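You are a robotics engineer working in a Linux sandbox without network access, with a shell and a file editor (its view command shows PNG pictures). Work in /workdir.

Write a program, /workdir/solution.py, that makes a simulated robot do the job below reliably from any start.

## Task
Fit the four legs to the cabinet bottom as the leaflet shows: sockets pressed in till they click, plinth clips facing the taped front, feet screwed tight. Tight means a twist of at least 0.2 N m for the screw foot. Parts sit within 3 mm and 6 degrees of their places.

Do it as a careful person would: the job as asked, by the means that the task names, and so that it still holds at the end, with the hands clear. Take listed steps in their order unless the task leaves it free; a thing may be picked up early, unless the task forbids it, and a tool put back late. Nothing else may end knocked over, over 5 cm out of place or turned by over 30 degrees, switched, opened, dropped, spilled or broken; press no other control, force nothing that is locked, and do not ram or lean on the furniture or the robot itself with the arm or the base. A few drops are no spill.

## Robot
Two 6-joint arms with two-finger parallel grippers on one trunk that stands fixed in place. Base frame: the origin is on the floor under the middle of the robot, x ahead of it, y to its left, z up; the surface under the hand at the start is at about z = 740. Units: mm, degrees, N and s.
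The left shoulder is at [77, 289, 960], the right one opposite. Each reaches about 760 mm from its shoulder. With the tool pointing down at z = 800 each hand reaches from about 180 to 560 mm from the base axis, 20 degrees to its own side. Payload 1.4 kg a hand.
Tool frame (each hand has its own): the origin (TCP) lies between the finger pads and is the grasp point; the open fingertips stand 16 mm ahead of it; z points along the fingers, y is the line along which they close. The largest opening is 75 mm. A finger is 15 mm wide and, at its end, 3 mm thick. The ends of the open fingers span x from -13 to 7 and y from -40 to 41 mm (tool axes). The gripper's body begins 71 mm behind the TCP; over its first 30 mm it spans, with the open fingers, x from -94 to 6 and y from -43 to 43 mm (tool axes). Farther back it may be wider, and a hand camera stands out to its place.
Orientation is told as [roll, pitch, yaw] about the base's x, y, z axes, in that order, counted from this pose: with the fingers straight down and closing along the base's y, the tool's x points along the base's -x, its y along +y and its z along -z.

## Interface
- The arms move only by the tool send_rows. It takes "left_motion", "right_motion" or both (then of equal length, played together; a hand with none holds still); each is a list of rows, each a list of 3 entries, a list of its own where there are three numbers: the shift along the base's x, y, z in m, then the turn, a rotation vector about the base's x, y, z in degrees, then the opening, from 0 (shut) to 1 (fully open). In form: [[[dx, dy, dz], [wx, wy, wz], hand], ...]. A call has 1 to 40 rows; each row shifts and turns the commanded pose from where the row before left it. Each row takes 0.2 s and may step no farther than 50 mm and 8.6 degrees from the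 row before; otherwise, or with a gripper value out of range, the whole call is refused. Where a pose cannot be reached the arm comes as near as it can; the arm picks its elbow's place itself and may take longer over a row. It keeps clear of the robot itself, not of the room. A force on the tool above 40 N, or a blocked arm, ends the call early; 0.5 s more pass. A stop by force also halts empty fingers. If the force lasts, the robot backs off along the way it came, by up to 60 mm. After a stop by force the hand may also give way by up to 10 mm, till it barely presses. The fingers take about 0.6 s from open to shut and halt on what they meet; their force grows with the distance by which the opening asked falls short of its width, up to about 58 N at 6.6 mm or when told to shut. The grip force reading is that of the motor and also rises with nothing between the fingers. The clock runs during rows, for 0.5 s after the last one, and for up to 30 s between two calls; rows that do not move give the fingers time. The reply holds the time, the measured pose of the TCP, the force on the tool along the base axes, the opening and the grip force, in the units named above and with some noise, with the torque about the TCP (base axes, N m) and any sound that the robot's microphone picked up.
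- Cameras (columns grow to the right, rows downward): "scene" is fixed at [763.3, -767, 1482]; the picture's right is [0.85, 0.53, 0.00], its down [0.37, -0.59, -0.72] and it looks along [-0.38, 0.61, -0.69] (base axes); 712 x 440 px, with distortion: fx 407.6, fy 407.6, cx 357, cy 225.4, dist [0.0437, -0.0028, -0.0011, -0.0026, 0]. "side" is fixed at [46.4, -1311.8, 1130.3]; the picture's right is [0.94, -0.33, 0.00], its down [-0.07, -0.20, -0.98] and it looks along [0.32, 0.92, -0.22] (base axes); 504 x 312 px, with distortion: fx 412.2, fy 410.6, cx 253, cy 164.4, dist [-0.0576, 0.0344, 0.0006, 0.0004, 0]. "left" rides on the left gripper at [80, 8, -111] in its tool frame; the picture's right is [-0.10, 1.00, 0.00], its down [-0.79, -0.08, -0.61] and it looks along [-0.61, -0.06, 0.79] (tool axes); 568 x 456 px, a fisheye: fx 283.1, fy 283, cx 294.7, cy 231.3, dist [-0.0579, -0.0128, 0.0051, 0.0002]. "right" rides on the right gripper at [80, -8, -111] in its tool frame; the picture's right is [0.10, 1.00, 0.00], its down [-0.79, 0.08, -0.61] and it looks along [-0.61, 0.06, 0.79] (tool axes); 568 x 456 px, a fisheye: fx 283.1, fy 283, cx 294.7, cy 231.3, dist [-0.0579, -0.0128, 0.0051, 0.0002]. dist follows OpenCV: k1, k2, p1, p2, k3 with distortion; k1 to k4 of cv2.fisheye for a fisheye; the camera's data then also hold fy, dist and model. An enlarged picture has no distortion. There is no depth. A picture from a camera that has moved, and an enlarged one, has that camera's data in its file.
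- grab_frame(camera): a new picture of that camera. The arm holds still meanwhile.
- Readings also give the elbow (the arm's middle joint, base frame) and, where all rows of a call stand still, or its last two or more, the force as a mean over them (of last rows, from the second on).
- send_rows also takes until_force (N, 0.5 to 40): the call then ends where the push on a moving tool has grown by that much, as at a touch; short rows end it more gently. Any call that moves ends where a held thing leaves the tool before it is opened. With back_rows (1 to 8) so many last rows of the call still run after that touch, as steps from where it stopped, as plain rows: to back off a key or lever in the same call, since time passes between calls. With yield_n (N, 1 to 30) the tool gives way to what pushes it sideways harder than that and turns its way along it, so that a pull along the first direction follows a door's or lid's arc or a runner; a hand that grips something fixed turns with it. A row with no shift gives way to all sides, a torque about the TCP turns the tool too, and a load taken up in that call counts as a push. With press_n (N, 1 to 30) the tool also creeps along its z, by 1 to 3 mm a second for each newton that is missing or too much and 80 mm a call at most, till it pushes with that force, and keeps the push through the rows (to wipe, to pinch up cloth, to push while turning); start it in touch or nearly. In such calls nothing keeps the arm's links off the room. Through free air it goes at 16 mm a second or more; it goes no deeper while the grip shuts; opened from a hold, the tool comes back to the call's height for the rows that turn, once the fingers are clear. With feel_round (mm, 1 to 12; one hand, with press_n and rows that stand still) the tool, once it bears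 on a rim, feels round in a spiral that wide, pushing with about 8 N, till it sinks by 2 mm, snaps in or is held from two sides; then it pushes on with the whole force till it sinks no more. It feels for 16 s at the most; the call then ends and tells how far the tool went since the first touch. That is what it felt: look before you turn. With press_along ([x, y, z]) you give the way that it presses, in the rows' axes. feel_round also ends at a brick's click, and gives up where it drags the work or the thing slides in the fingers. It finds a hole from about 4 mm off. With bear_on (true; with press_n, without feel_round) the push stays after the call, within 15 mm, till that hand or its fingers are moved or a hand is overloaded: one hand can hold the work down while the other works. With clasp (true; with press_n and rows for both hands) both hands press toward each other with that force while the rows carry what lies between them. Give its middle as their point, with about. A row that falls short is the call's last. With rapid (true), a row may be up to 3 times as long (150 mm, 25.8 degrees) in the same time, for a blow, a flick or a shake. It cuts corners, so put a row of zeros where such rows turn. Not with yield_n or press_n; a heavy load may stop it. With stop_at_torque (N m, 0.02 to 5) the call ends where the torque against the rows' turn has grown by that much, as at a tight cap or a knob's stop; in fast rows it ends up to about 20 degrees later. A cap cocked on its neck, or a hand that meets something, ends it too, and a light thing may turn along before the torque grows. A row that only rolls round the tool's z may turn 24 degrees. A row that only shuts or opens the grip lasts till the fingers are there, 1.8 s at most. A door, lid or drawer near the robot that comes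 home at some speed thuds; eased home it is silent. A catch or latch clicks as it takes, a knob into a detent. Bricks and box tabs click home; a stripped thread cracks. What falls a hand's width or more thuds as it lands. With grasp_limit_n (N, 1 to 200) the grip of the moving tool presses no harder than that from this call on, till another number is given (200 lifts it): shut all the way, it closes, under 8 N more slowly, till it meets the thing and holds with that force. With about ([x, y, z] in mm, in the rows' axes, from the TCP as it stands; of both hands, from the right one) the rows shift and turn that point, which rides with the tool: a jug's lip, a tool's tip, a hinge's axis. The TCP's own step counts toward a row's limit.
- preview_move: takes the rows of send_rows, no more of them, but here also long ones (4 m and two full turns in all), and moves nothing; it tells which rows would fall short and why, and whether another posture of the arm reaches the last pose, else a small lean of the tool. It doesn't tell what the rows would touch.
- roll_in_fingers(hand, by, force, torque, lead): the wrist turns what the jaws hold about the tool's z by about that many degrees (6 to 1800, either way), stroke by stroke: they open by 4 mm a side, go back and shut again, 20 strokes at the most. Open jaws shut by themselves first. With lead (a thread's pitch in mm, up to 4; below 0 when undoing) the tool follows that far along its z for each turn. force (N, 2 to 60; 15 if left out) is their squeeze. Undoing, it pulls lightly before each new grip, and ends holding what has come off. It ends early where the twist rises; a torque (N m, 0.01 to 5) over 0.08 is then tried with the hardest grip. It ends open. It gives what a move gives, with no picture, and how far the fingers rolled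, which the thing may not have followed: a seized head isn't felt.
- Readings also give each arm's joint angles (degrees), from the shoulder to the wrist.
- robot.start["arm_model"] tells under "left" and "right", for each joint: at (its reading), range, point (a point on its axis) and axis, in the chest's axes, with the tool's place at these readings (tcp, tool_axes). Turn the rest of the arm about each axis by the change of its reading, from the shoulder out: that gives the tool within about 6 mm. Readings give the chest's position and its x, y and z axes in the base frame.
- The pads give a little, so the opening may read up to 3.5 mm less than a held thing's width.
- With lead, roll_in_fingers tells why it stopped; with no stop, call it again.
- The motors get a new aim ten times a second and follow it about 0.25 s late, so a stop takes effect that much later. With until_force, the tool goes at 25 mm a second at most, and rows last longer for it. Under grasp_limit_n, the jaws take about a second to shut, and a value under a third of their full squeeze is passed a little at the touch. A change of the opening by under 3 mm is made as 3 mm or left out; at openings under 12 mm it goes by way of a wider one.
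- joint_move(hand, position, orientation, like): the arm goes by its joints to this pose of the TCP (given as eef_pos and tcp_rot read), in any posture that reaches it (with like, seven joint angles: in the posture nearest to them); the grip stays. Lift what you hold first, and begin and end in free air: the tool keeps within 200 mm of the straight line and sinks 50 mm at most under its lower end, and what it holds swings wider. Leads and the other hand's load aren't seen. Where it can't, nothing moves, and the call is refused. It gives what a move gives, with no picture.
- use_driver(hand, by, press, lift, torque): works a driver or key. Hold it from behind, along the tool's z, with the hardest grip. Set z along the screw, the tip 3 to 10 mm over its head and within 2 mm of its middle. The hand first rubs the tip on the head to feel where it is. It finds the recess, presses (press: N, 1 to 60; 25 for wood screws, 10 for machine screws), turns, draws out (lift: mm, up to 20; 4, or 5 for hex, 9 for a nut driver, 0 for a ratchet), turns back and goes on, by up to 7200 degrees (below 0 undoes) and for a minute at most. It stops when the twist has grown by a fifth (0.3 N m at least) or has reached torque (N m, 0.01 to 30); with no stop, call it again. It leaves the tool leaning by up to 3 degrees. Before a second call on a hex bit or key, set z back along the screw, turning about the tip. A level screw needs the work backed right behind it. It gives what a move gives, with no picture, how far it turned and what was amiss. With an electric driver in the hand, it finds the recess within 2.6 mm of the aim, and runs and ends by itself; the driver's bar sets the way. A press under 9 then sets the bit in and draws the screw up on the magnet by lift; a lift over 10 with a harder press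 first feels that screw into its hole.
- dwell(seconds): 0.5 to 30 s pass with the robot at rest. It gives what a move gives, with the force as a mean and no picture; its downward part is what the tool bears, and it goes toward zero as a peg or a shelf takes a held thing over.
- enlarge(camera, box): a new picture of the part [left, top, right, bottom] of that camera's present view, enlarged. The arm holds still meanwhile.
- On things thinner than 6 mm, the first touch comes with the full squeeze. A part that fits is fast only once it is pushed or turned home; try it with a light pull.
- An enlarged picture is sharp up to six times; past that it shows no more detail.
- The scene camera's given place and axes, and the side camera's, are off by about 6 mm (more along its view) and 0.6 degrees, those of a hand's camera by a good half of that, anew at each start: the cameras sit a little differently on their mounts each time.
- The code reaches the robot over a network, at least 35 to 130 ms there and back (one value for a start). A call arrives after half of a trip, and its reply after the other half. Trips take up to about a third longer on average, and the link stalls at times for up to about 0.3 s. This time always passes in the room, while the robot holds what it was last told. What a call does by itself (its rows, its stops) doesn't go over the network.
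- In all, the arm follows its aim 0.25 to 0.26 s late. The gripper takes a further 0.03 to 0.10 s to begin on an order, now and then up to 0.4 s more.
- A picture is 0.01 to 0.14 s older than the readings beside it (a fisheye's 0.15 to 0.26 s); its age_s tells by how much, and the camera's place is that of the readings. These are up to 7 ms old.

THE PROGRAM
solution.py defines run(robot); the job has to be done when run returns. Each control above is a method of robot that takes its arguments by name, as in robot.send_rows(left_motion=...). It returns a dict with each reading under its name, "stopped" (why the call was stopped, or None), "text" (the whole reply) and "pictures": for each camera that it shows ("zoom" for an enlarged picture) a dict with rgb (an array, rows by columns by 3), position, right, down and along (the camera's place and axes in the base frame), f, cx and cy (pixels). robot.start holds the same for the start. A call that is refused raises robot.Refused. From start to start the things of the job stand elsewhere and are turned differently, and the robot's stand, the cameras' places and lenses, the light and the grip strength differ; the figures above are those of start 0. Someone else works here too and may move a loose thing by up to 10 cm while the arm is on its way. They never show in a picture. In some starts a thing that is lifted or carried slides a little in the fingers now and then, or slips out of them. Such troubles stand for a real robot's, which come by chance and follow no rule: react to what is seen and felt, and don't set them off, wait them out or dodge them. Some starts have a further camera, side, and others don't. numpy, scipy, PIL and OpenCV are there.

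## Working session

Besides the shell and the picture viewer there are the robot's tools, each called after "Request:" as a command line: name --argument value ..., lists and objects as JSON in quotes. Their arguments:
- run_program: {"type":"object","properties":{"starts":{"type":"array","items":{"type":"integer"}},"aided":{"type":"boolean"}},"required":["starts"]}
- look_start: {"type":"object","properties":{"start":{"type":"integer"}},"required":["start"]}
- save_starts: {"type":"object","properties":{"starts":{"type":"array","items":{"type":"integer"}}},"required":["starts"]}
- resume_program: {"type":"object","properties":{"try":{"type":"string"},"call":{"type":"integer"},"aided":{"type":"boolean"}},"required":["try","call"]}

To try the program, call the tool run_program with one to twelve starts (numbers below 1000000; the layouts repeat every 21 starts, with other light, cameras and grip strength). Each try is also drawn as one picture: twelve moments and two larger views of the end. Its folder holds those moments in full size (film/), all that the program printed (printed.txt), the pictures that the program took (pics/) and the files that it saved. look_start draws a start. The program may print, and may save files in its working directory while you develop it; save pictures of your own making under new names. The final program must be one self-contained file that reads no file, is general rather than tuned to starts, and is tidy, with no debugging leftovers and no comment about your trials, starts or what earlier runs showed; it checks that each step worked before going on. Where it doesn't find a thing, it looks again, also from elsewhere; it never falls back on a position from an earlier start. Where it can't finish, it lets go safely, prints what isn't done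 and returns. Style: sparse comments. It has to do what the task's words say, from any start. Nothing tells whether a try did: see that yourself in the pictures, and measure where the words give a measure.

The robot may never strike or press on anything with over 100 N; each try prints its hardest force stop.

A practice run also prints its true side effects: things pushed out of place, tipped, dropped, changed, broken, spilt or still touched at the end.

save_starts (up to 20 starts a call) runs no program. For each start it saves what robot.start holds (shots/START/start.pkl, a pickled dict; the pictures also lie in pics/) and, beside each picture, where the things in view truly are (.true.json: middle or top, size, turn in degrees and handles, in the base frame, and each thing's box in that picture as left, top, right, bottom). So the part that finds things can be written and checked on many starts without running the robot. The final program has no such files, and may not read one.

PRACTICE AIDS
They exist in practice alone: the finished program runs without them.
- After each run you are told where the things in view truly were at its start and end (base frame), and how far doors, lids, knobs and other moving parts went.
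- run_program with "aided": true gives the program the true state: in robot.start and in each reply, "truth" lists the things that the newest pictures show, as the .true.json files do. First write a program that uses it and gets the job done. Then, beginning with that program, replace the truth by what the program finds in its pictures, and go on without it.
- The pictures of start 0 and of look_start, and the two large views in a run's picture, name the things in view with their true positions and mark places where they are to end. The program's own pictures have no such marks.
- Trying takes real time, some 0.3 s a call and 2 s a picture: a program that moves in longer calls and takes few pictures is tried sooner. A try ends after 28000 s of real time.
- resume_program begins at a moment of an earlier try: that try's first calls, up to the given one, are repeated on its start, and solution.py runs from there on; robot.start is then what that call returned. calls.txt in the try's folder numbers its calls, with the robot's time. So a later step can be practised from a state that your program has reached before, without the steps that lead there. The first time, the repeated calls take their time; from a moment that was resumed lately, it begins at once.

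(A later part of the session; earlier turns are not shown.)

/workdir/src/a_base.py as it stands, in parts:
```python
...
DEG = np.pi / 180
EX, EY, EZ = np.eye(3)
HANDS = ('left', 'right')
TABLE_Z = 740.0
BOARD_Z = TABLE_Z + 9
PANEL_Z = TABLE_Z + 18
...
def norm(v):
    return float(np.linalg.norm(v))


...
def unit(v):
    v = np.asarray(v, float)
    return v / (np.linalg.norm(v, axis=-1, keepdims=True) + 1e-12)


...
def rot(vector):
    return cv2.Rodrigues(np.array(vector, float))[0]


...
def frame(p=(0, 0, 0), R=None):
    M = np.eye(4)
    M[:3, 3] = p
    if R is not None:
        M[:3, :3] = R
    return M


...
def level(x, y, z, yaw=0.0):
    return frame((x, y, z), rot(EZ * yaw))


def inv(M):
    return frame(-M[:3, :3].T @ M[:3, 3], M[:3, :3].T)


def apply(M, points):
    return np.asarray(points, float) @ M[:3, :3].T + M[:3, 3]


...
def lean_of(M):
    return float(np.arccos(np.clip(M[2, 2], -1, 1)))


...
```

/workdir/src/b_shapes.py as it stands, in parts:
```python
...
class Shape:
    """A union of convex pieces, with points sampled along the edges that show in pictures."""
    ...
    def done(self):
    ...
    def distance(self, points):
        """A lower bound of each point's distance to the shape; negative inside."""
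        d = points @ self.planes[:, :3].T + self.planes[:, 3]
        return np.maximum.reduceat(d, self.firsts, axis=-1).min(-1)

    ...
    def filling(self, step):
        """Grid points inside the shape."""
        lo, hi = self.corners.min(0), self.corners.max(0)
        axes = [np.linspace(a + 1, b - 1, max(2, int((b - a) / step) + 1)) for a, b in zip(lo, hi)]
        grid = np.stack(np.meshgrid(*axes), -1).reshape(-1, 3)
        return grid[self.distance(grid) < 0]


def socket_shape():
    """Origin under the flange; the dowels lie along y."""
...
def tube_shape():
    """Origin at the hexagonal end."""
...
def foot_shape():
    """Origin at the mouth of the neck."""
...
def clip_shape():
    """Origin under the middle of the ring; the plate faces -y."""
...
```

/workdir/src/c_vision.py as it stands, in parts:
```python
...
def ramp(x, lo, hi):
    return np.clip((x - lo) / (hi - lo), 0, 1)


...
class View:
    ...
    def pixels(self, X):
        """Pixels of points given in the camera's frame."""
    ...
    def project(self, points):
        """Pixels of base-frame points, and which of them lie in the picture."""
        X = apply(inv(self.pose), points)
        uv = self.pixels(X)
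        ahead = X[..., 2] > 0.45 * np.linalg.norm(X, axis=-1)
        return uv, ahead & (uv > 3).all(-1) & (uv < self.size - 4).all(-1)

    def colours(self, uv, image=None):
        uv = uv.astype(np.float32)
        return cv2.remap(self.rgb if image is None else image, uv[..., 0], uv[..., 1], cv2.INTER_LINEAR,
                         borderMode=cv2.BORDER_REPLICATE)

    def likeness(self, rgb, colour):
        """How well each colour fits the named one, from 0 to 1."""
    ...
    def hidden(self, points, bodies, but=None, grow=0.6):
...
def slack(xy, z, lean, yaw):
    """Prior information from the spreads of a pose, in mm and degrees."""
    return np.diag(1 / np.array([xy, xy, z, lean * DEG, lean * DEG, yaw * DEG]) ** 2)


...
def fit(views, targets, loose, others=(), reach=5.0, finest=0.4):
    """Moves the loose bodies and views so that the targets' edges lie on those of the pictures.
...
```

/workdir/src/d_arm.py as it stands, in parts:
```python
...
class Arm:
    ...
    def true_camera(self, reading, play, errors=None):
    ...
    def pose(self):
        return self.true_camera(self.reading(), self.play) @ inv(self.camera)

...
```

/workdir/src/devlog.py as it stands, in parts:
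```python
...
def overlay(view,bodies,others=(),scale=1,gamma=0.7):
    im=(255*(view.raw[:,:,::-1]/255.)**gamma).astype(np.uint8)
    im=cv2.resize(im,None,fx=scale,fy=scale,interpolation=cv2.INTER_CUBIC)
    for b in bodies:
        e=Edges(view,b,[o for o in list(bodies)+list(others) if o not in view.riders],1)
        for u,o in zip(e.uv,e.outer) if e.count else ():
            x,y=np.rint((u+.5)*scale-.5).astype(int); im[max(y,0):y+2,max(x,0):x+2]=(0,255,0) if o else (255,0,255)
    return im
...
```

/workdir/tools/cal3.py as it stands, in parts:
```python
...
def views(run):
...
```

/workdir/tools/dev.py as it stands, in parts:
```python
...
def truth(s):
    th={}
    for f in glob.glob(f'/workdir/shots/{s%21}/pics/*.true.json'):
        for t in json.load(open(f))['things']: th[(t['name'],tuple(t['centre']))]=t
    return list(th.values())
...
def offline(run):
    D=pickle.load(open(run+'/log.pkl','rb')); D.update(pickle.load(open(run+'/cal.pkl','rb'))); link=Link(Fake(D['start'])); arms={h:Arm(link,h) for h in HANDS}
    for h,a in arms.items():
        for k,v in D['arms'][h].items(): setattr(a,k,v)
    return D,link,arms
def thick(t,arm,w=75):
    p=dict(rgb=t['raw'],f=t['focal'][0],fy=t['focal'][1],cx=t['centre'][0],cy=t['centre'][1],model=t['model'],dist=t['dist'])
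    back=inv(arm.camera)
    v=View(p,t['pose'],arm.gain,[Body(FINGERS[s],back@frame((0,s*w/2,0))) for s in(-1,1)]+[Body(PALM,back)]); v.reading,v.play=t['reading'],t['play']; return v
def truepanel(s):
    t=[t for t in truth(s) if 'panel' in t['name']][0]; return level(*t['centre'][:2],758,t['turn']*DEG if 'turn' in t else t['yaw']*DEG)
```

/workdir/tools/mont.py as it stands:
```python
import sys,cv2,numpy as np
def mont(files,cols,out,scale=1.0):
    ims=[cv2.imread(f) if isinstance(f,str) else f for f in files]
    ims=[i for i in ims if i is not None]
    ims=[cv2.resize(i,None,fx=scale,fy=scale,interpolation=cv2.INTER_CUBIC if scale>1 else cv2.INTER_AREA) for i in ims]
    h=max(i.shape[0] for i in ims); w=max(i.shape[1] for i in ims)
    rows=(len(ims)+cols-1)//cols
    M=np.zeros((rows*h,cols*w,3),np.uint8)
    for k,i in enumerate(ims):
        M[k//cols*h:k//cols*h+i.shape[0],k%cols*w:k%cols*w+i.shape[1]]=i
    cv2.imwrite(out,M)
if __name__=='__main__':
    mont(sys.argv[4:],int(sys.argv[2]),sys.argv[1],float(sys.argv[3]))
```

```bash
cd /workdir
cat > tools/v1.py <<'EOF'
exec(open('/workdir/tools/dev.py').read())
ims=[]
for s in (4,19):
    D,link,arms=offline(f'runs/006_start{s}')
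    for h in HANDS:
        for k,t,_,_ in D['out'][h][12:]: ims.append(t['raw'][:,:,::-1])
mont(ims,5,'v/a.png',0.62)
EOF
python3 tools/v1.py
```

```text
(no output)
```

View /workdir/v/a.png

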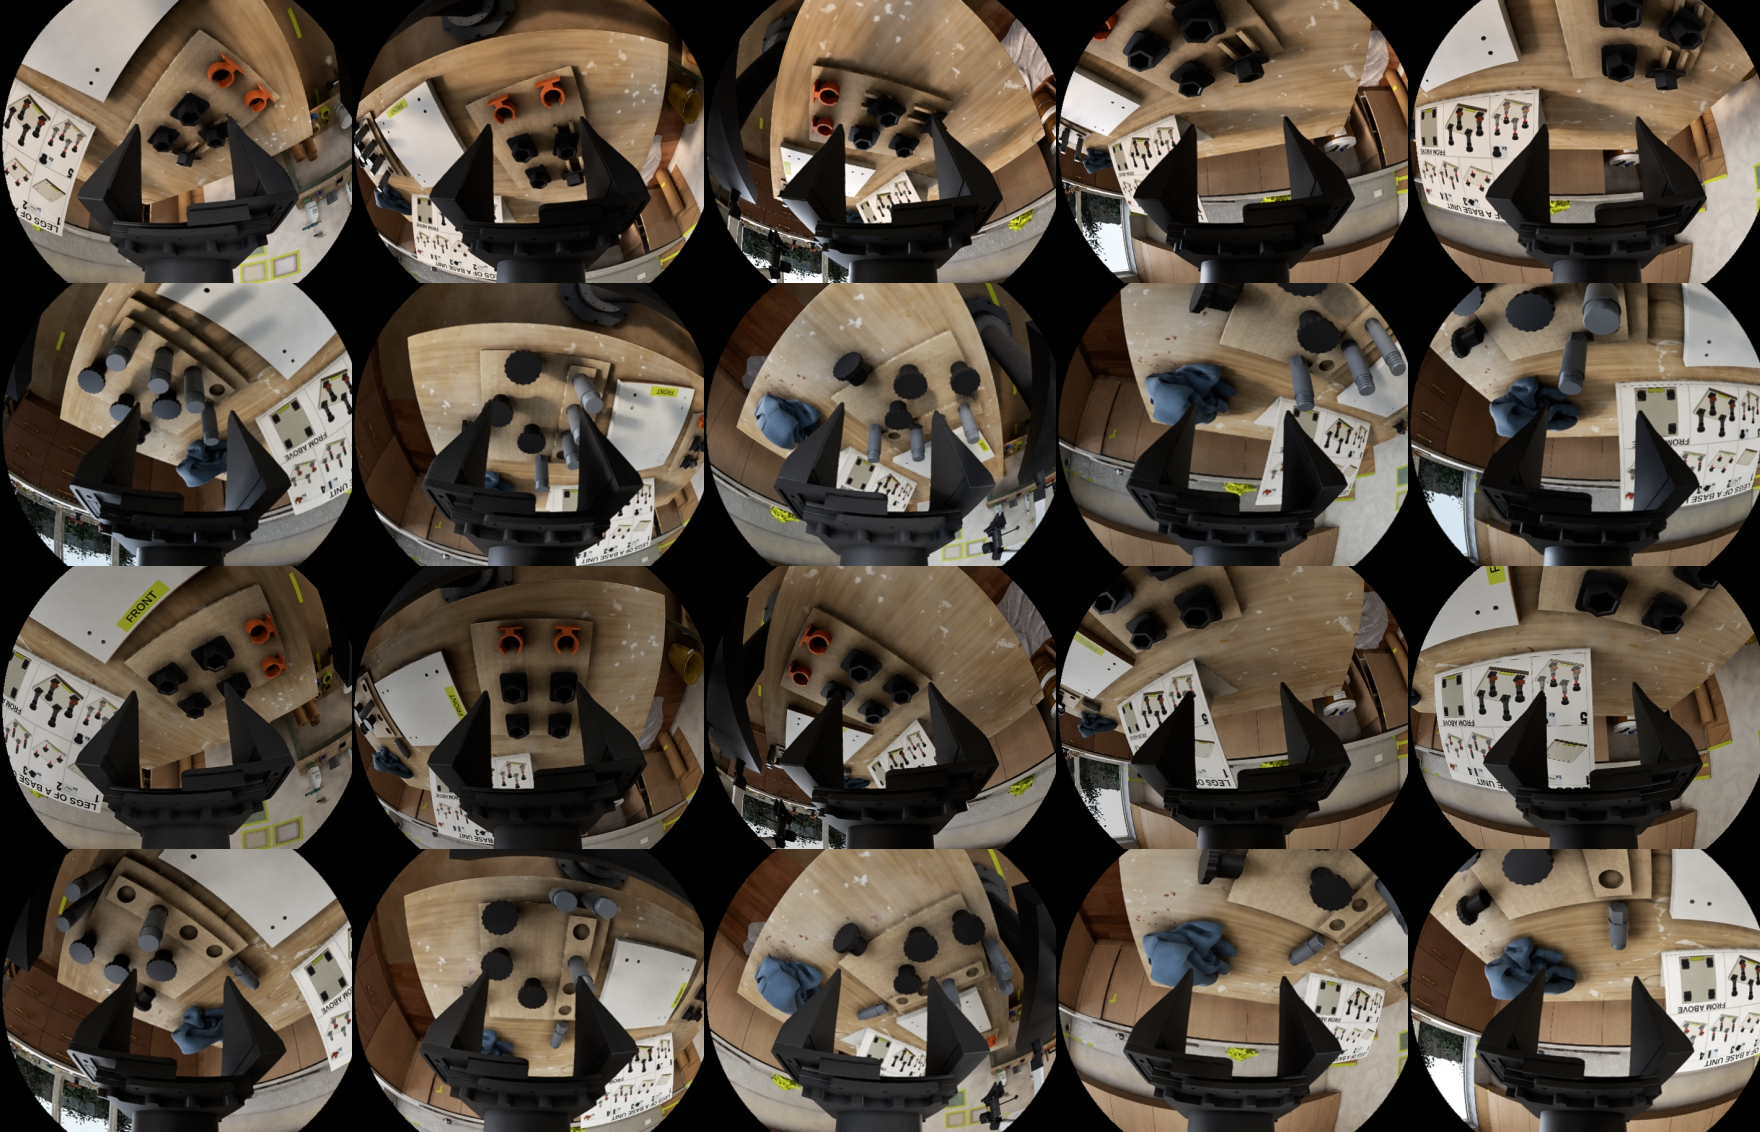

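```bash
cd /workdir && cat > src/e_find.py <<'EOF'
# ---------------------------------------------------------------- finding the parts

class Kind:
    """A sort of part: its shape, how many turns about z look alike (0: all), and the ways it can rest."""

    def __init__(self, name, shape, count, fold, rests):
        self.name, self.shape, self.count, self.fold = name, shape, count, fold
        self.rests = [self.resting(rot(EY * pitch * DEG) @ rot(EZ * spin * DEG)) for pitch, spin in rests]
        self.filling = shape.filling(4)
        self.hull = Shape()
        self.hull.solid(shape.corners)
        self.hull.done()

    def resting(self, R):
        corners = self.shape.corners @ R.T
        return frame((*-(R @ self.shape.centre)[:2], -corners[:, 2].min()), R)

    def yaws(self, rest, step):
        if abs(rest[2, 2]) < 0.99 or self.fold == 1:
            return np.arange(0, 360, step) * DEG
        return np.arange(0, 180, step) * DEG if self.fold == 2 else [0.0]


SOCKET = Kind('socket', socket_shape(), 4, 2, [(0, 0), (23.3, 0), (180, 0), (104.5, 0), (112, 90)])
TUBE = Kind('tube', tube_shape(), 4, 6, [(0, 0), (90, 0), (180, 0)])
CLIP = Kind('clip', clip_shape(), 2, 1, [(0, 0), (90, 90), (90, -90), (90, 0)])
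FOOT = Kind('foot', foot_shape(), 4, 0, [(0, 0), (73.8, 0), (180, 0)])
KINDS = (SOCKET, TUBE, CLIP, FOOT)


class Part(Body):
    def __init__(self, kind, pose):
        super().__init__(kind.shape, pose)
        self.kind = kind

    def middle(self):
        return apply(self.pose, self.shape.centre)

    def corners(self):
        return apply(self.pose, self.shape.corners)


def open_pixels(view):
    """Where the picture shows the scene, rather than the hand or the lens's rim."""
    mask = cv2.erode(np.uint8(view.rgb.max(2) > 5), np.ones((3, 3))) | 0
    rows, columns = np.indices(mask.shape)
    mask[np.hypot(columns - view.centre[0], rows - view.centre[1]) < 0.9 * view.focal[0]] = 1
    for body in view.riders:
        for piece in body.shape.pieces:
            points = np.linspace(piece[:, None], piece[None], 5).reshape(-1, 3)
            outline = cv2.convexHull(np.int32(view.pixels(apply(body.pose, points))))
            cv2.fillConvexPoly(mask, outline, 0)
            cv2.polylines(mask, [outline], True, 0, 5)
    return mask


class Carving:
    """How much each cell above a stretch of table shows in the colour of a part, in all views that have it."""

    CELL = 5.0
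    COLOURS = ('black', 'grey', 'orange')

    def __init__(self, views, low, high):
        self.origin = np.array([*low, TABLE_Z + 3])
        axes = [np.arange(a, b, self.CELL, dtype=np.float32) for a, b in zip(self.origin, (*high, TABLE_Z + 125))]
        grid = np.stack(np.meshgrid(*axes, indexing='ij'), -1)
        sums = np.zeros((*grid.shape[:3], 5), np.float32)
        for view in views:
            uv, seen = view.project(grid.reshape(len(grid), -1, 3))
            layers = np.stack([view.likeness(view.rgb, colour) for colour in self.COLOURS], -1)
            layers = np.dstack([layers, layers.max(2)]).astype(np.float32)
            weight = seen * view.colours(uv, np.float32(open_pixels(view)))
            sums += np.dstack([view.colours(uv, layers) * weight[..., None], weight]).reshape(sums.shape)
        solid = ramp(sums[..., 3] / (sums[..., 4] + 0.15), 0.55, 0.88) * ramp(sums[..., 4], 1.2, 2)
        self.cells = {colour: solid * ramp(sums[..., i] / (sums[..., 3] + 1e-3), 0.3, 0.65)
                      for i, colour in enumerate(self.COLOURS)}

    def guesses(self, kind):
        """Likely poses of parts of this kind: for each place, the best of each way of resting."""
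        cells = self.cells[kind.shape.colour]
        padded = np.pad(cells, ((14, 14), (14, 14), (0, 8)))
        spots = np.argwhere(cv2.blur(cells[:, :, :9].sum(2), (5, 5))[::2, ::2] > 1) * 2
        if not len(spots):
            return []
        around = np.stack(np.meshgrid(*[np.arange(-12, 13) * 6.0] * 2, np.arange(3, 110, 6.0)), -1).reshape(-1, 3)
        found = []
        for rest in kind.rests:
            gap = kind.hull.distance(apply(inv(rest), around))
            inner, outer = apply(rest, kind.filling), around[(gap > 5) & (gap < 12)]
            inner, outer = inner[::len(inner) // 150 + 1], outer[::len(outer) // 150 + 1]
            poses = [level(0, 0, z, yaw) for yaw in kind.yaws(rest, 20) for z in (TABLE_Z, BOARD_Z, PANEL_Z)]

            def mean(points, M):
                steps = np.rint((apply(M, points) - self.origin * EZ) / self.CELL + (14, 14, 0)).astype(int).clip(0)
                index = np.ravel_multi_index(steps.T, padded.shape) + (spots @ np.array(padded.strides[:2]) // 4)[:, None]
                return padded.ravel()[index].mean(1)

            scores = np.array([mean(inner, M) - 0.6 * mean(outer, M) for M in poses])
            found.append((scores.max(0), [poses[i] @ rest for i in scores.argmax(0)]))
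        scores = np.array([score for score, _ in found])
        places, left = [], scores.max(0)
        while left.max() > 0.3 and len(places) < kind.count + 6:
            near = np.linalg.norm(spots - spots[left.argmax()], axis=1) * self.CELL
            best = [(row * (near < 16)).argmax() for row in scores]
            options = [(scores[r, i], frame((*(self.origin[:2] + spots[i] * self.CELL), 0)) @ found[r][1][i])
                       for r, i in enumerate(best)]
            places.append(sorted(options, key=lambda option: -option[0]))
            left[near < 30] = 0
        return places
EOF
cat > tools/d1.py <<'EOF'
exec(open('/workdir/tools/dev.py').read())
NAME={'socket':'leg socket','tube':'leg tube','clip':'plinth clip','foot':'screw foot'}
def survey_views(s,hand=None):
    D,link,arms=offline(f'runs/006_start{s}'); out={}
    for h in HANDS:
        vs=[thick(t,arms[h]) for k,t,_,_ in D['out'][h]]
        for v in vs: v.pose=arms[h].true_camera(v.reading,v.play)
        out[h]=vs
    return D,arms,out,D['panel']@inv(truepanel(s))
if __name__=='__main__':
  for s in map(int,sys.argv[1:]):
    D,arms,V,W=survey_views(s); T=truth(s)
    for h,lo,hi,kinds in (('left',(200,120),(780,560),(SOCKET,CLIP)),('right',(180,-640),(780,-90),(TUBE,FOOT))):
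        t0=time.time(); C=Carving(V[h][12:],lo,hi); t1=time.time()
        for kind in kinds:
            tt=[t for t in T if t['name']==NAME[kind.name]]; P=np.array([apply(W,t['centre']) for t in tt])
            G=C.guesses(kind); print(s,kind.name,len(tt),'%.1f %.1f'%(t1-t0,time.time()-t1))
            for opts in G:
                m=apply(opts[0][1],kind.shape.centre); d=np.linalg.norm(P-m,axis=1); i=d.argmin()
                print('   ',m.round(),'d%.0f tilt %d |'%(d[i],tt[i]['tilt']),' '.join('%d:%.2f'%(lean_of(M)/DEG,sc) for sc,M in opts))
EOF
python3 tools/d1.py 4 19
```

```text
4 socket 4 0.4 0.1
    [560. 280. 768.] d4 tilt 0 | 0:0.84 112:0.78 23:0.77 180:0.77 104:0.75
    [570. 370. 767.] d4 tilt 26 | 23:0.79 0:0.73 112:0.72 180:0.69 104:0.67
    [460. 260. 768.] d11 tilt 0 | 0:0.78 180:0.77 23:0.76 104:0.75 112:0.75
    [470. 340. 767.] d4 tilt 7 | 23:0.76 0:0.75 112:0.75 104:0.74 180:0.74
    [450. 340. 776.] d21 tilt 7 | 180:0.68 104:0.68 112:0.68 23:0.67 0:0.67
    [480. 260. 768.] d15 tilt 0 | 112:0.69 104:0.69 23:0.64 0:0.64 180:0.64
    [380. 230. 764.] d90 tilt 0 | 104:0.51 23:0.49 112:0.46 180:0.45 0:0.45
    [450. 280. 786.] d36 tilt 0 | 112:0.56 104:0.54 23:0.48 180:0.46 0:0.45
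    [540. 280. 777.] d23 tilt 0 | 112:0.69 23:0.65 180:0.64 104:0.63 0:0.58
    [470. 360. 764.] d18 tilt 7 | 104:0.64 0:0.62 112:0.62 23:0.59 180:0.58
4 clip 2 0.4 0.1
    [350. 320. 759.] d1 tilt 0 | 0:0.88 90:0.74 90:0.73 90:0.59
    [380. 230. 759.] d5 tilt 0 | 0:0.71 90:0.67 90:0.62 90:0.53
    [360. 230. 765.] d17 tilt 0 | 90:0.58 90:0.56 0:0.56 90:0.29
    [330. 320. 759.] d21 tilt 0 | 0:0.57 90:0.54 90:0.52 90:0.23
    [360. 240. 765.] d21 tilt 0 | 90:0.51 0:0.50 90:0.47 90:0.25
    [340. 340. 759.] d23 tilt 0 | 0:0.55 90:0.51 90:0.45 90:0.20
4 tube 4 0.5 0.0
    [ 350. -140.  756.] d134 tilt 0 | 90:0.82 180:0.50 0:0.46
    [ 340. -270.  806.] d10 tilt 0 | 180:0.78 0:0.78 90:0.33
    [ 470. -270.  806.] d10 tilt 0 | 180:0.77 0:0.75 90:0.36
    [ 560. -310.  797.] d7 tilt 0 | 180:0.76 0:0.75 90:0.41
    [ 420. -140.  756.] d133 tilt 0 | 90:0.71 180:0.47 0:0.41
    [ 410. -270.  797.] d8 tilt 0 | 180:0.69 0:0.69 90:0.32
    [ 350. -160.  774.] d110 tilt 0 | 90:0.69 180:0.54 0:0.51
    [ 320. -380.  797.] d115 tilt 0 | 180:0.55 0:0.54 90:0.38
    [ 350. -120.  765.] d151 tilt 0 | 90:0.63 180:0.34 0:0.28
    [ 420. -120.  756.] d152 tilt 0 | 90:0.62 180:0.31 0:0.25
4 foot 4 0.5 0.1
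    [ 470. -340.  782.] d13 tilt 0 | 73:0.84 0:0.76 180:0.66
    [ 320. -370.  782.] d13 tilt 0 | 73:0.81 0:0.79 180:0.76
    [ 480. -480.  764.] d1 tilt 75 | 73:0.81 180:0.78 0:0.75
    [ 410. -410.  771.] d7 tilt 0 | 0:0.77 73:0.77 180:0.69
    [ 670. -410.  782.] d204 tilt 75 | 73:0.66 0:0.59 180:0.47
    [ 580. -620.  782.] d174 tilt 75 | 73:0.57 0:0.54 180:0.51
    [ 690. -420.  782.] d220 tilt 75 | 73:0.59 0:0.54 180:0.45
    [ 750. -420.  762.] d278 tilt 75 | 180:0.54 73:0.54 0:0.43
    [ 470. -270.  762.] d76 tilt 0 | 180:0.48 0:0.44 73:0.43
    [ 490. -340.  773.] d22 tilt 0 | 73:0.67 180:0.52 0:0.50
19 socket 4 0.4 0.1
    [380. 270. 768.] d6 tilt 0 | 0:0.85 112:0.81 104:0.81 23:0.80 180:0.80
    [480. 260. 768.] d4 tilt 0 | 0:0.84 180:0.81 23:0.80 112:0.80 104:0.78
    [490. 360. 768.] d7 tilt 0 | 112:0.80 0:0.80 23:0.79 104:0.79 180:0.78
    [390. 360. 768.] d5 tilt 0 | 0:0.80 112:0.80 23:0.78 180:0.78 104:0.78
    [290. 280. 764.] d96 tilt 0 | 104:0.58 180:0.52 112:0.49 0:0.49 23:0.49
    [400. 270. 764.] d16 tilt 0 | 104:0.73 112:0.73 180:0.69 0:0.66 23:0.65
    [500. 260. 768.] d17 tilt 0 | 112:0.69 104:0.68 180:0.67 23:0.65 0:0.64
    [410. 360. 768.] d17 tilt 0 | 112:0.68 104:0.65 180:0.60 23:0.57 0:0.57
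    [510. 350. 768.] d19 tilt 0 | 112:0.65 180:0.63 104:0.62 23:0.61 0:0.56
    [300. 380. 764.] d95 tilt 0 | 104:0.42 112:0.42 180:0.40 23:0.40 0:0.38
19 clip 2 0.4 0.1
    [300. 370. 759.] d1 tilt 0 | 0:0.89 90:0.76 90:0.70 90:0.57
    [290. 280. 759.] d5 tilt 0 | 0:0.85 90:0.68 90:0.63 90:0.51
    [280. 370. 765.] d20 tilt 0 | 90:0.64 90:0.56 0:0.53 90:0.39
    [270. 280. 765.] d22 tilt 0 | 90:0.55 90:0.52 0:0.52 90:0.24
    [290. 390. 759.] d21 tilt 0 | 0:0.58 90:0.54 90:0.50 90:0.30
    [280. 300. 750.] d28 tilt 0 | 0:0.52 90:0.44 90:0.39 90:0.21
    [280. 260. 750.] d21 tilt 0 | 0:0.48 90:0.42 90:0.38 90:0.20
19 tube 4 0.5 0.0
    [ 240. -240.  797.] d9 tilt 0 | 180:0.81 0:0.79 90:0.63
    [ 240. -290.  788.] d5 tilt 0 | 180:0.81 0:0.80 90:0.57
    [ 590. -230.  756.] d6 tilt 90 | 90:0.80 180:0.26 0:0.20
    [ 610. -230.  756.] d16 tilt 90 | 90:0.72 180:0.26 0:0.19
    [ 370. -240.  788.] d10 tilt 0 | 180:0.61 0:0.58 90:0.35
    [ 570. -230.  756.] d24 tilt 90 | 90:0.68 180:0.28 0:0.20
    [ 370. -390.  788.] d148 tilt 0 | 180:0.50 0:0.46 90:0.41
    [ 440. -320.  788.] d108 tilt 0 | 180:0.49 0:0.46 90:0.44
    [ 240. -220.  788.] d19 tilt 0 | 180:0.53 0:0.48 90:0.45
    [ 730. -390.  774.] d207 tilt 90 | 90:0.43 180:0.30 0:0.27
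19 foot 4 0.5 0.1
    [ 470. -450.  764.] d1 tilt 73 | 73:0.85 0:0.76 180:0.76
    [ 370. -390.  782.] d11 tilt 0 | 73:0.84 0:0.82 180:0.74
    [ 430. -320.  782.] d12 tilt 0 | 73:0.84 0:0.80 180:0.74
    [ 280. -380.  782.] d12 tilt 0 | 73:0.83 0:0.81 180:0.77
    [ 240. -250.  764.] d140 tilt 0 | 73:0.66 180:0.64 0:0.62
    [ 240. -270.  764.] d121 tilt 0 | 73:0.61 0:0.59 180:0.56
    [ 660. -400.  782.] d197 tilt 73 | 73:0.54 0:0.42 180:0.41
    [ 240. -230.  764.] d159 tilt 0 | 73:0.60 180:0.58 0:0.57
    [ 450. -320.  773.] d17 tilt 0 | 73:0.68 0:0.53 180:0.52
    [ 280. -400.  782.] d20 tilt 0 | 73:0.63 0:0.52 180:0.49
```

```bash
cd /workdir && cat > tools/d2.py <<'EOF'
exec(open('/workdir/tools/d1.py').read().split("if __name__")[0])
def best_views(views,p,n=3):
    sc=[]
    for v in views:
        pts=p+np.array([(0,0,0),(30,0,0),(-30,0,0),(0,30,0),(0,-30,0),(0,0,25)])
        uv,seen=v.project(pts); seen[seen]=~v.hidden(pts[seen],())
        d=v.pose[:3,3]-p; sc.append(seen.mean()**2/norm(d)*(0.5+unit(d)[2]))
    return [views[i] for i in np.argsort(sc)[::-1][:n] if sc[i]>0]
def tryfit(vs,kind,M):
    part=Part(kind,M); keep=[v.pose for v in vs]
    fit(vs,[part],{part:slack(8,6,5,25)},reach=10,finest=2.0)
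    sh,_=fit(vs,[part],{part:slack(4,4,4,10),**{v:slack(1,1,.15,.15) for v in vs}},reach=3,finest=.6)
    for v,p in zip(vs,keep): v.pose=p
    return sh[part],part
if __name__=='__main__':
  for s in map(int,sys.argv[1:]):
    D,arms,V,W=survey_views(s); T=truth(s)
    for h,lo,hi,kinds in (('left',(200,120),(780,560),(SOCKET,CLIP)),('right',(180,-640),(780,-90),(TUBE,FOOT))):
        C=Carving(V[h][12:],lo,hi)
        for kind in kinds:
            tt=[t for t in T if t['name']==NAME[kind.name]]; P=np.array([apply(W,t['centre']) for t in tt])
            G=C.guesses(kind); done=[]
            for opts in G:
                m=apply(opts[0][1],kind.shape.centre); d=np.linalg.norm(P-m,axis=1); i=d.argmin()
                if any(norm(m-x)<40 for x in done): continue
                done.append(m); vs=best_views(V[h][12:],m); t0=time.time(); line=''
                for sc,M in sorted(opts,key=lambda o:lean_of(o[1])):
                    sh,part=tryfit(vs,kind,M); line+=' %d>%d:%.2f(%.0f)'%(lean_of(M)/DEG,lean_of(part.pose)/DEG,sh,norm(part.middle()-P[i]))
                print(s,kind.name,'d%.0f tilt %d |'%(d[i],tt[i]['tilt']),line,'%.1fs'%(time.time()-t0))
EOF
python3 tools/d2.py 4 19
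```

```text
4 socket d4 tilt 0 |  0>0:0.90(2) 23>17:0.29(4) 104>111:0.30(4) 112>112:0.28(7) 180>175:0.29(17) 0.5s
4 socket d4 tilt 26 |  0>10:0.37(4) 23>26:0.69(2) 104>107:0.23(14) 112>119:0.23(6) 180>170:0.33(5) 0.6s
4 socket d11 tilt 0 |  0>0:0.89(1) 23>0:0.90(1) 104>113:0.30(7) 112>108:0.28(11) 180>172:0.35(7) 0.6s
4 socket d4 tilt 7 |  0>6:0.73(2) 23>7:0.40(3) 104>101:0.23(12) 112>110:0.25(22) 180>174:0.53(15) 0.5s
4 socket d90 tilt 0 |  0>0:0.17(98) 23>20:0.15(103) 104>108:0.23(93) 112>116:0.18(102) 180>168:0.19(92) 0.5s
4 clip d1 tilt 0 |  0>0:0.75(3) 90>98:0.25(15) 90>89:0.38(3) 90>99:0.26(5) 0.4s
4 clip d5 tilt 0 |  0>0:0.71(3) 90>93:0.28(7) 90>101:0.25(7) 90>73:0.26(5) 0.3s
4 tube d134 tilt 0 |  0>6:0.24(112) 90>79:0.43(141) 180>171:0.20(106) 0.2s
4 tube d10 tilt 0 |  0>0:0.62(3) 90>94:0.16(26) 180>179:0.57(3) 0.3s
4 tube d10 tilt 0 |  0>0:0.66(2) 90>88:0.13(21) 180>179:0.63(2) 0.2s
4 tube d7 tilt 0 |  0>0:0.72(4) 90>94:0.08(21) 180>178:0.69(6) 0.2s
4 tube d133 tilt 0 |  0>16:0.17(117) 90>86:0.18(130) 180>166:0.16(116) 0.2s
4 tube d8 tilt 0 |  0>0:0.60(3) 90>87:0.12(25) 180>179:0.58(3) 0.2s
4 tube d115 tilt 0 |  0>2:0.07(109) 90>94:0.10(114) 180>172:0.12(119) 0.3s
4 foot d13 tilt 0 |  0>0:0.80(4) 73>83:0.34(10) 180>177:0.37(31) 0.2s
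4 foot d13 tilt 0 |  0>0:0.76(4) 73>85:0.31(12) 180>173:0.34(18) 0.2s
4 foot d1 tilt 75 |  0>1:0.38(8) 73>75:0.79(5) 180>173:0.36(10) 0.2s
4 foot d7 tilt 0 |  0>0:0.88(4) 73>56:0.43(13) 180>166:0.40(14) 0.2s
4 foot d204 tilt 75 |  0>10:0.30(207) 73>67:0.32(207) 180>175:0.28(215) 0.2s
4 foot d174 tilt 75 |  0>6:0.20(204) 73>68:0.14(169) 180>167:0.21(199) 0.2s
4 foot d278 tilt 75 |  0>7:0.26(264) 73>73:0.35(268) 180>167:0.24(273) 0.2s
4 foot d76 tilt 0 |  0>5:0.14(70) 73>86:0.19(71) 180>158:0.16(72) 0.2s
19 socket d6 tilt 0 |  0>0:0.88(1) 23>0:0.88(1) 104>111:0.43(10) 112>110:0.39(9) 180>179:0.74(14) 0.5s
19 socket d4 tilt 0 |  0>0:0.89(1) 23>0:0.89(1) 104>114:0.34(3) 112>103:0.29(4) 180>178:0.66(14) 0.6s
19 socket d7 tilt 0 |  0>0:0.94(2) 23>0:0.94(2) 104>105:0.32(6) 112>104:0.28(4) 180>178:0.38(5) 0.6s
19 socket d5 tilt 0 |  0>0:0.89(1) 23>0:0.89(1) 104>111:0.43(4) 112>115:0.33(6) 180>172:0.29(5) 0.6s
19 socket d96 tilt 0 |  0>6:0.19(97) 23>28:0.19(101) 104>100:0.26(93) 112>105:0.22(99) 180>170:0.18(103) 0.6s
19 socket d95 tilt 0 |  0>10:0.14(90) 23>22:0.17(101) 104>104:0.19(97) 112>114:0.19(94) 180>173:0.16(101) 0.5s
19 clip d1 tilt 0 |  0>0:0.82(1) 90>94:0.49(4) 90>87:0.30(18) 90>82:0.28(4) 0.3s
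19 clip d5 tilt 0 |  0>0:0.74(2) 90>70:0.48(3) 90>83:0.23(27) 90>97:0.22(9) 0.3s
19 tube d9 tilt 0 |  0>0:0.60(1) 90>96:0.21(19) 180>179:0.58(1) 0.2s
19 tube d5 tilt 0 |  0>0:0.62(1) 90>87:0.19(25) 180>179:0.60(1) 0.2s
19 tube d6 tilt 90 |  0>7:0.16(38) 90>88:0.74(2) 180>172:0.20(47) 0.2s
19 tube d10 tilt 0 |  0>0:0.64(2) 90>85:0.20(30) 180>179:0.57(3) 0.2s
19 tube d148 tilt 0 |  0>2:0.11(158) 90>90:0.17(153) 180>172:0.15(164) 0.2s
19 tube d108 tilt 0 |  0>9:0.12(112) 90>92:0.07(117) 180>173:0.10(112) 0.3s
19 tube d207 tilt 90 |  0>8:0.15(218) 90>90:0.32(210) 180>172:0.10(215) 0.2s
19 foot d1 tilt 73 |  0>10:0.40(7) 73>72:0.86(2) 180>171:0.38(8) 0.2s
19 foot d11 tilt 0 |  0>0:0.88(2) 73>77:0.36(7) 180>153:0.44(16) 0.2s
19 foot d12 tilt 0 |  0>0:0.94(2) 73>74:0.31(6) 180>162:0.34(13) 0.2s
19 foot d12 tilt 0 |  0>0:0.79(2) 73>72:0.30(12) 180>173:0.46(29) 0.2s
19 foot d140 tilt 0 |  0>4:0.17(150) 73>72:0.22(137) 180>175:0.21(141) 0.2s
19 foot d197 tilt 73 |  0>8:0.32(209) 73>68:0.31(190) 180>170:0.32(191) 0.2s
```

```bash
cd /workdir && cat > tools/d3.py <<'EOF'
exec(open('/workdir/tools/d2.py').read().split("if __name__=='__main__':\n  for s in map(int,sys.argv[1:]):\n    D,arms,V,W=survey_views(s); T=truth(s)\n    for h,lo,hi,kinds in (('left',(200,120),(780,560),(SOCKET,CLIP)),('right',(180,-640),(780,-90),(TUBE,FOOT))):\n        C=Carving(V[h][12:],lo,hi)")[0])
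ims=[]
for s in (0,19,7):
    D,arms,V,W=survey_views(s); C=Carving(V['right'][12:],(180,-640),(780,-90)); done=[]
    for opts in C.guesses(TUBE):
        M=opts[0][1]; m=apply(M,TUBE.shape.centre)
        if lean_of(M)>2: M=opts[1][1]
        if any(norm(m-x)<40 for x in done): continue
        done.append(m); vs=best_views(V['right'][12:],m); sh,part=tryfit(vs,TUBE,M)
        if sh>.5: ims+= [overlay(v,[part],scale=4,crop=290) for v in vs[:1]]
import glob
for f in ('s001_see','s002_held','s004_done','s011_target'): ims.append(cv2.resize(cv2.imread(f'runs/012_start0/{f}.jpg'),(290,290)))
mont(ims,6,'v/a.png')
EOF
python3 tools/d3.py; ls runs/012_start0/pics | tail -30
```

```text
180_zoom.json
180_zoom.png
188_zoom.json
188_zoom.png
189_zoom.json
189_zoom.png
210_zoom.json
210_zoom.png
215_zoom.json
215_zoom.png
225_zoom.json
225_zoom.png
226_zoom.json
226_zoom.png
244_zoom.json
244_zoom.png
249_zoom.json
249_zoom.png
264_zoom.json
264_zoom.png
265_zoom.json
265_zoom.png
```

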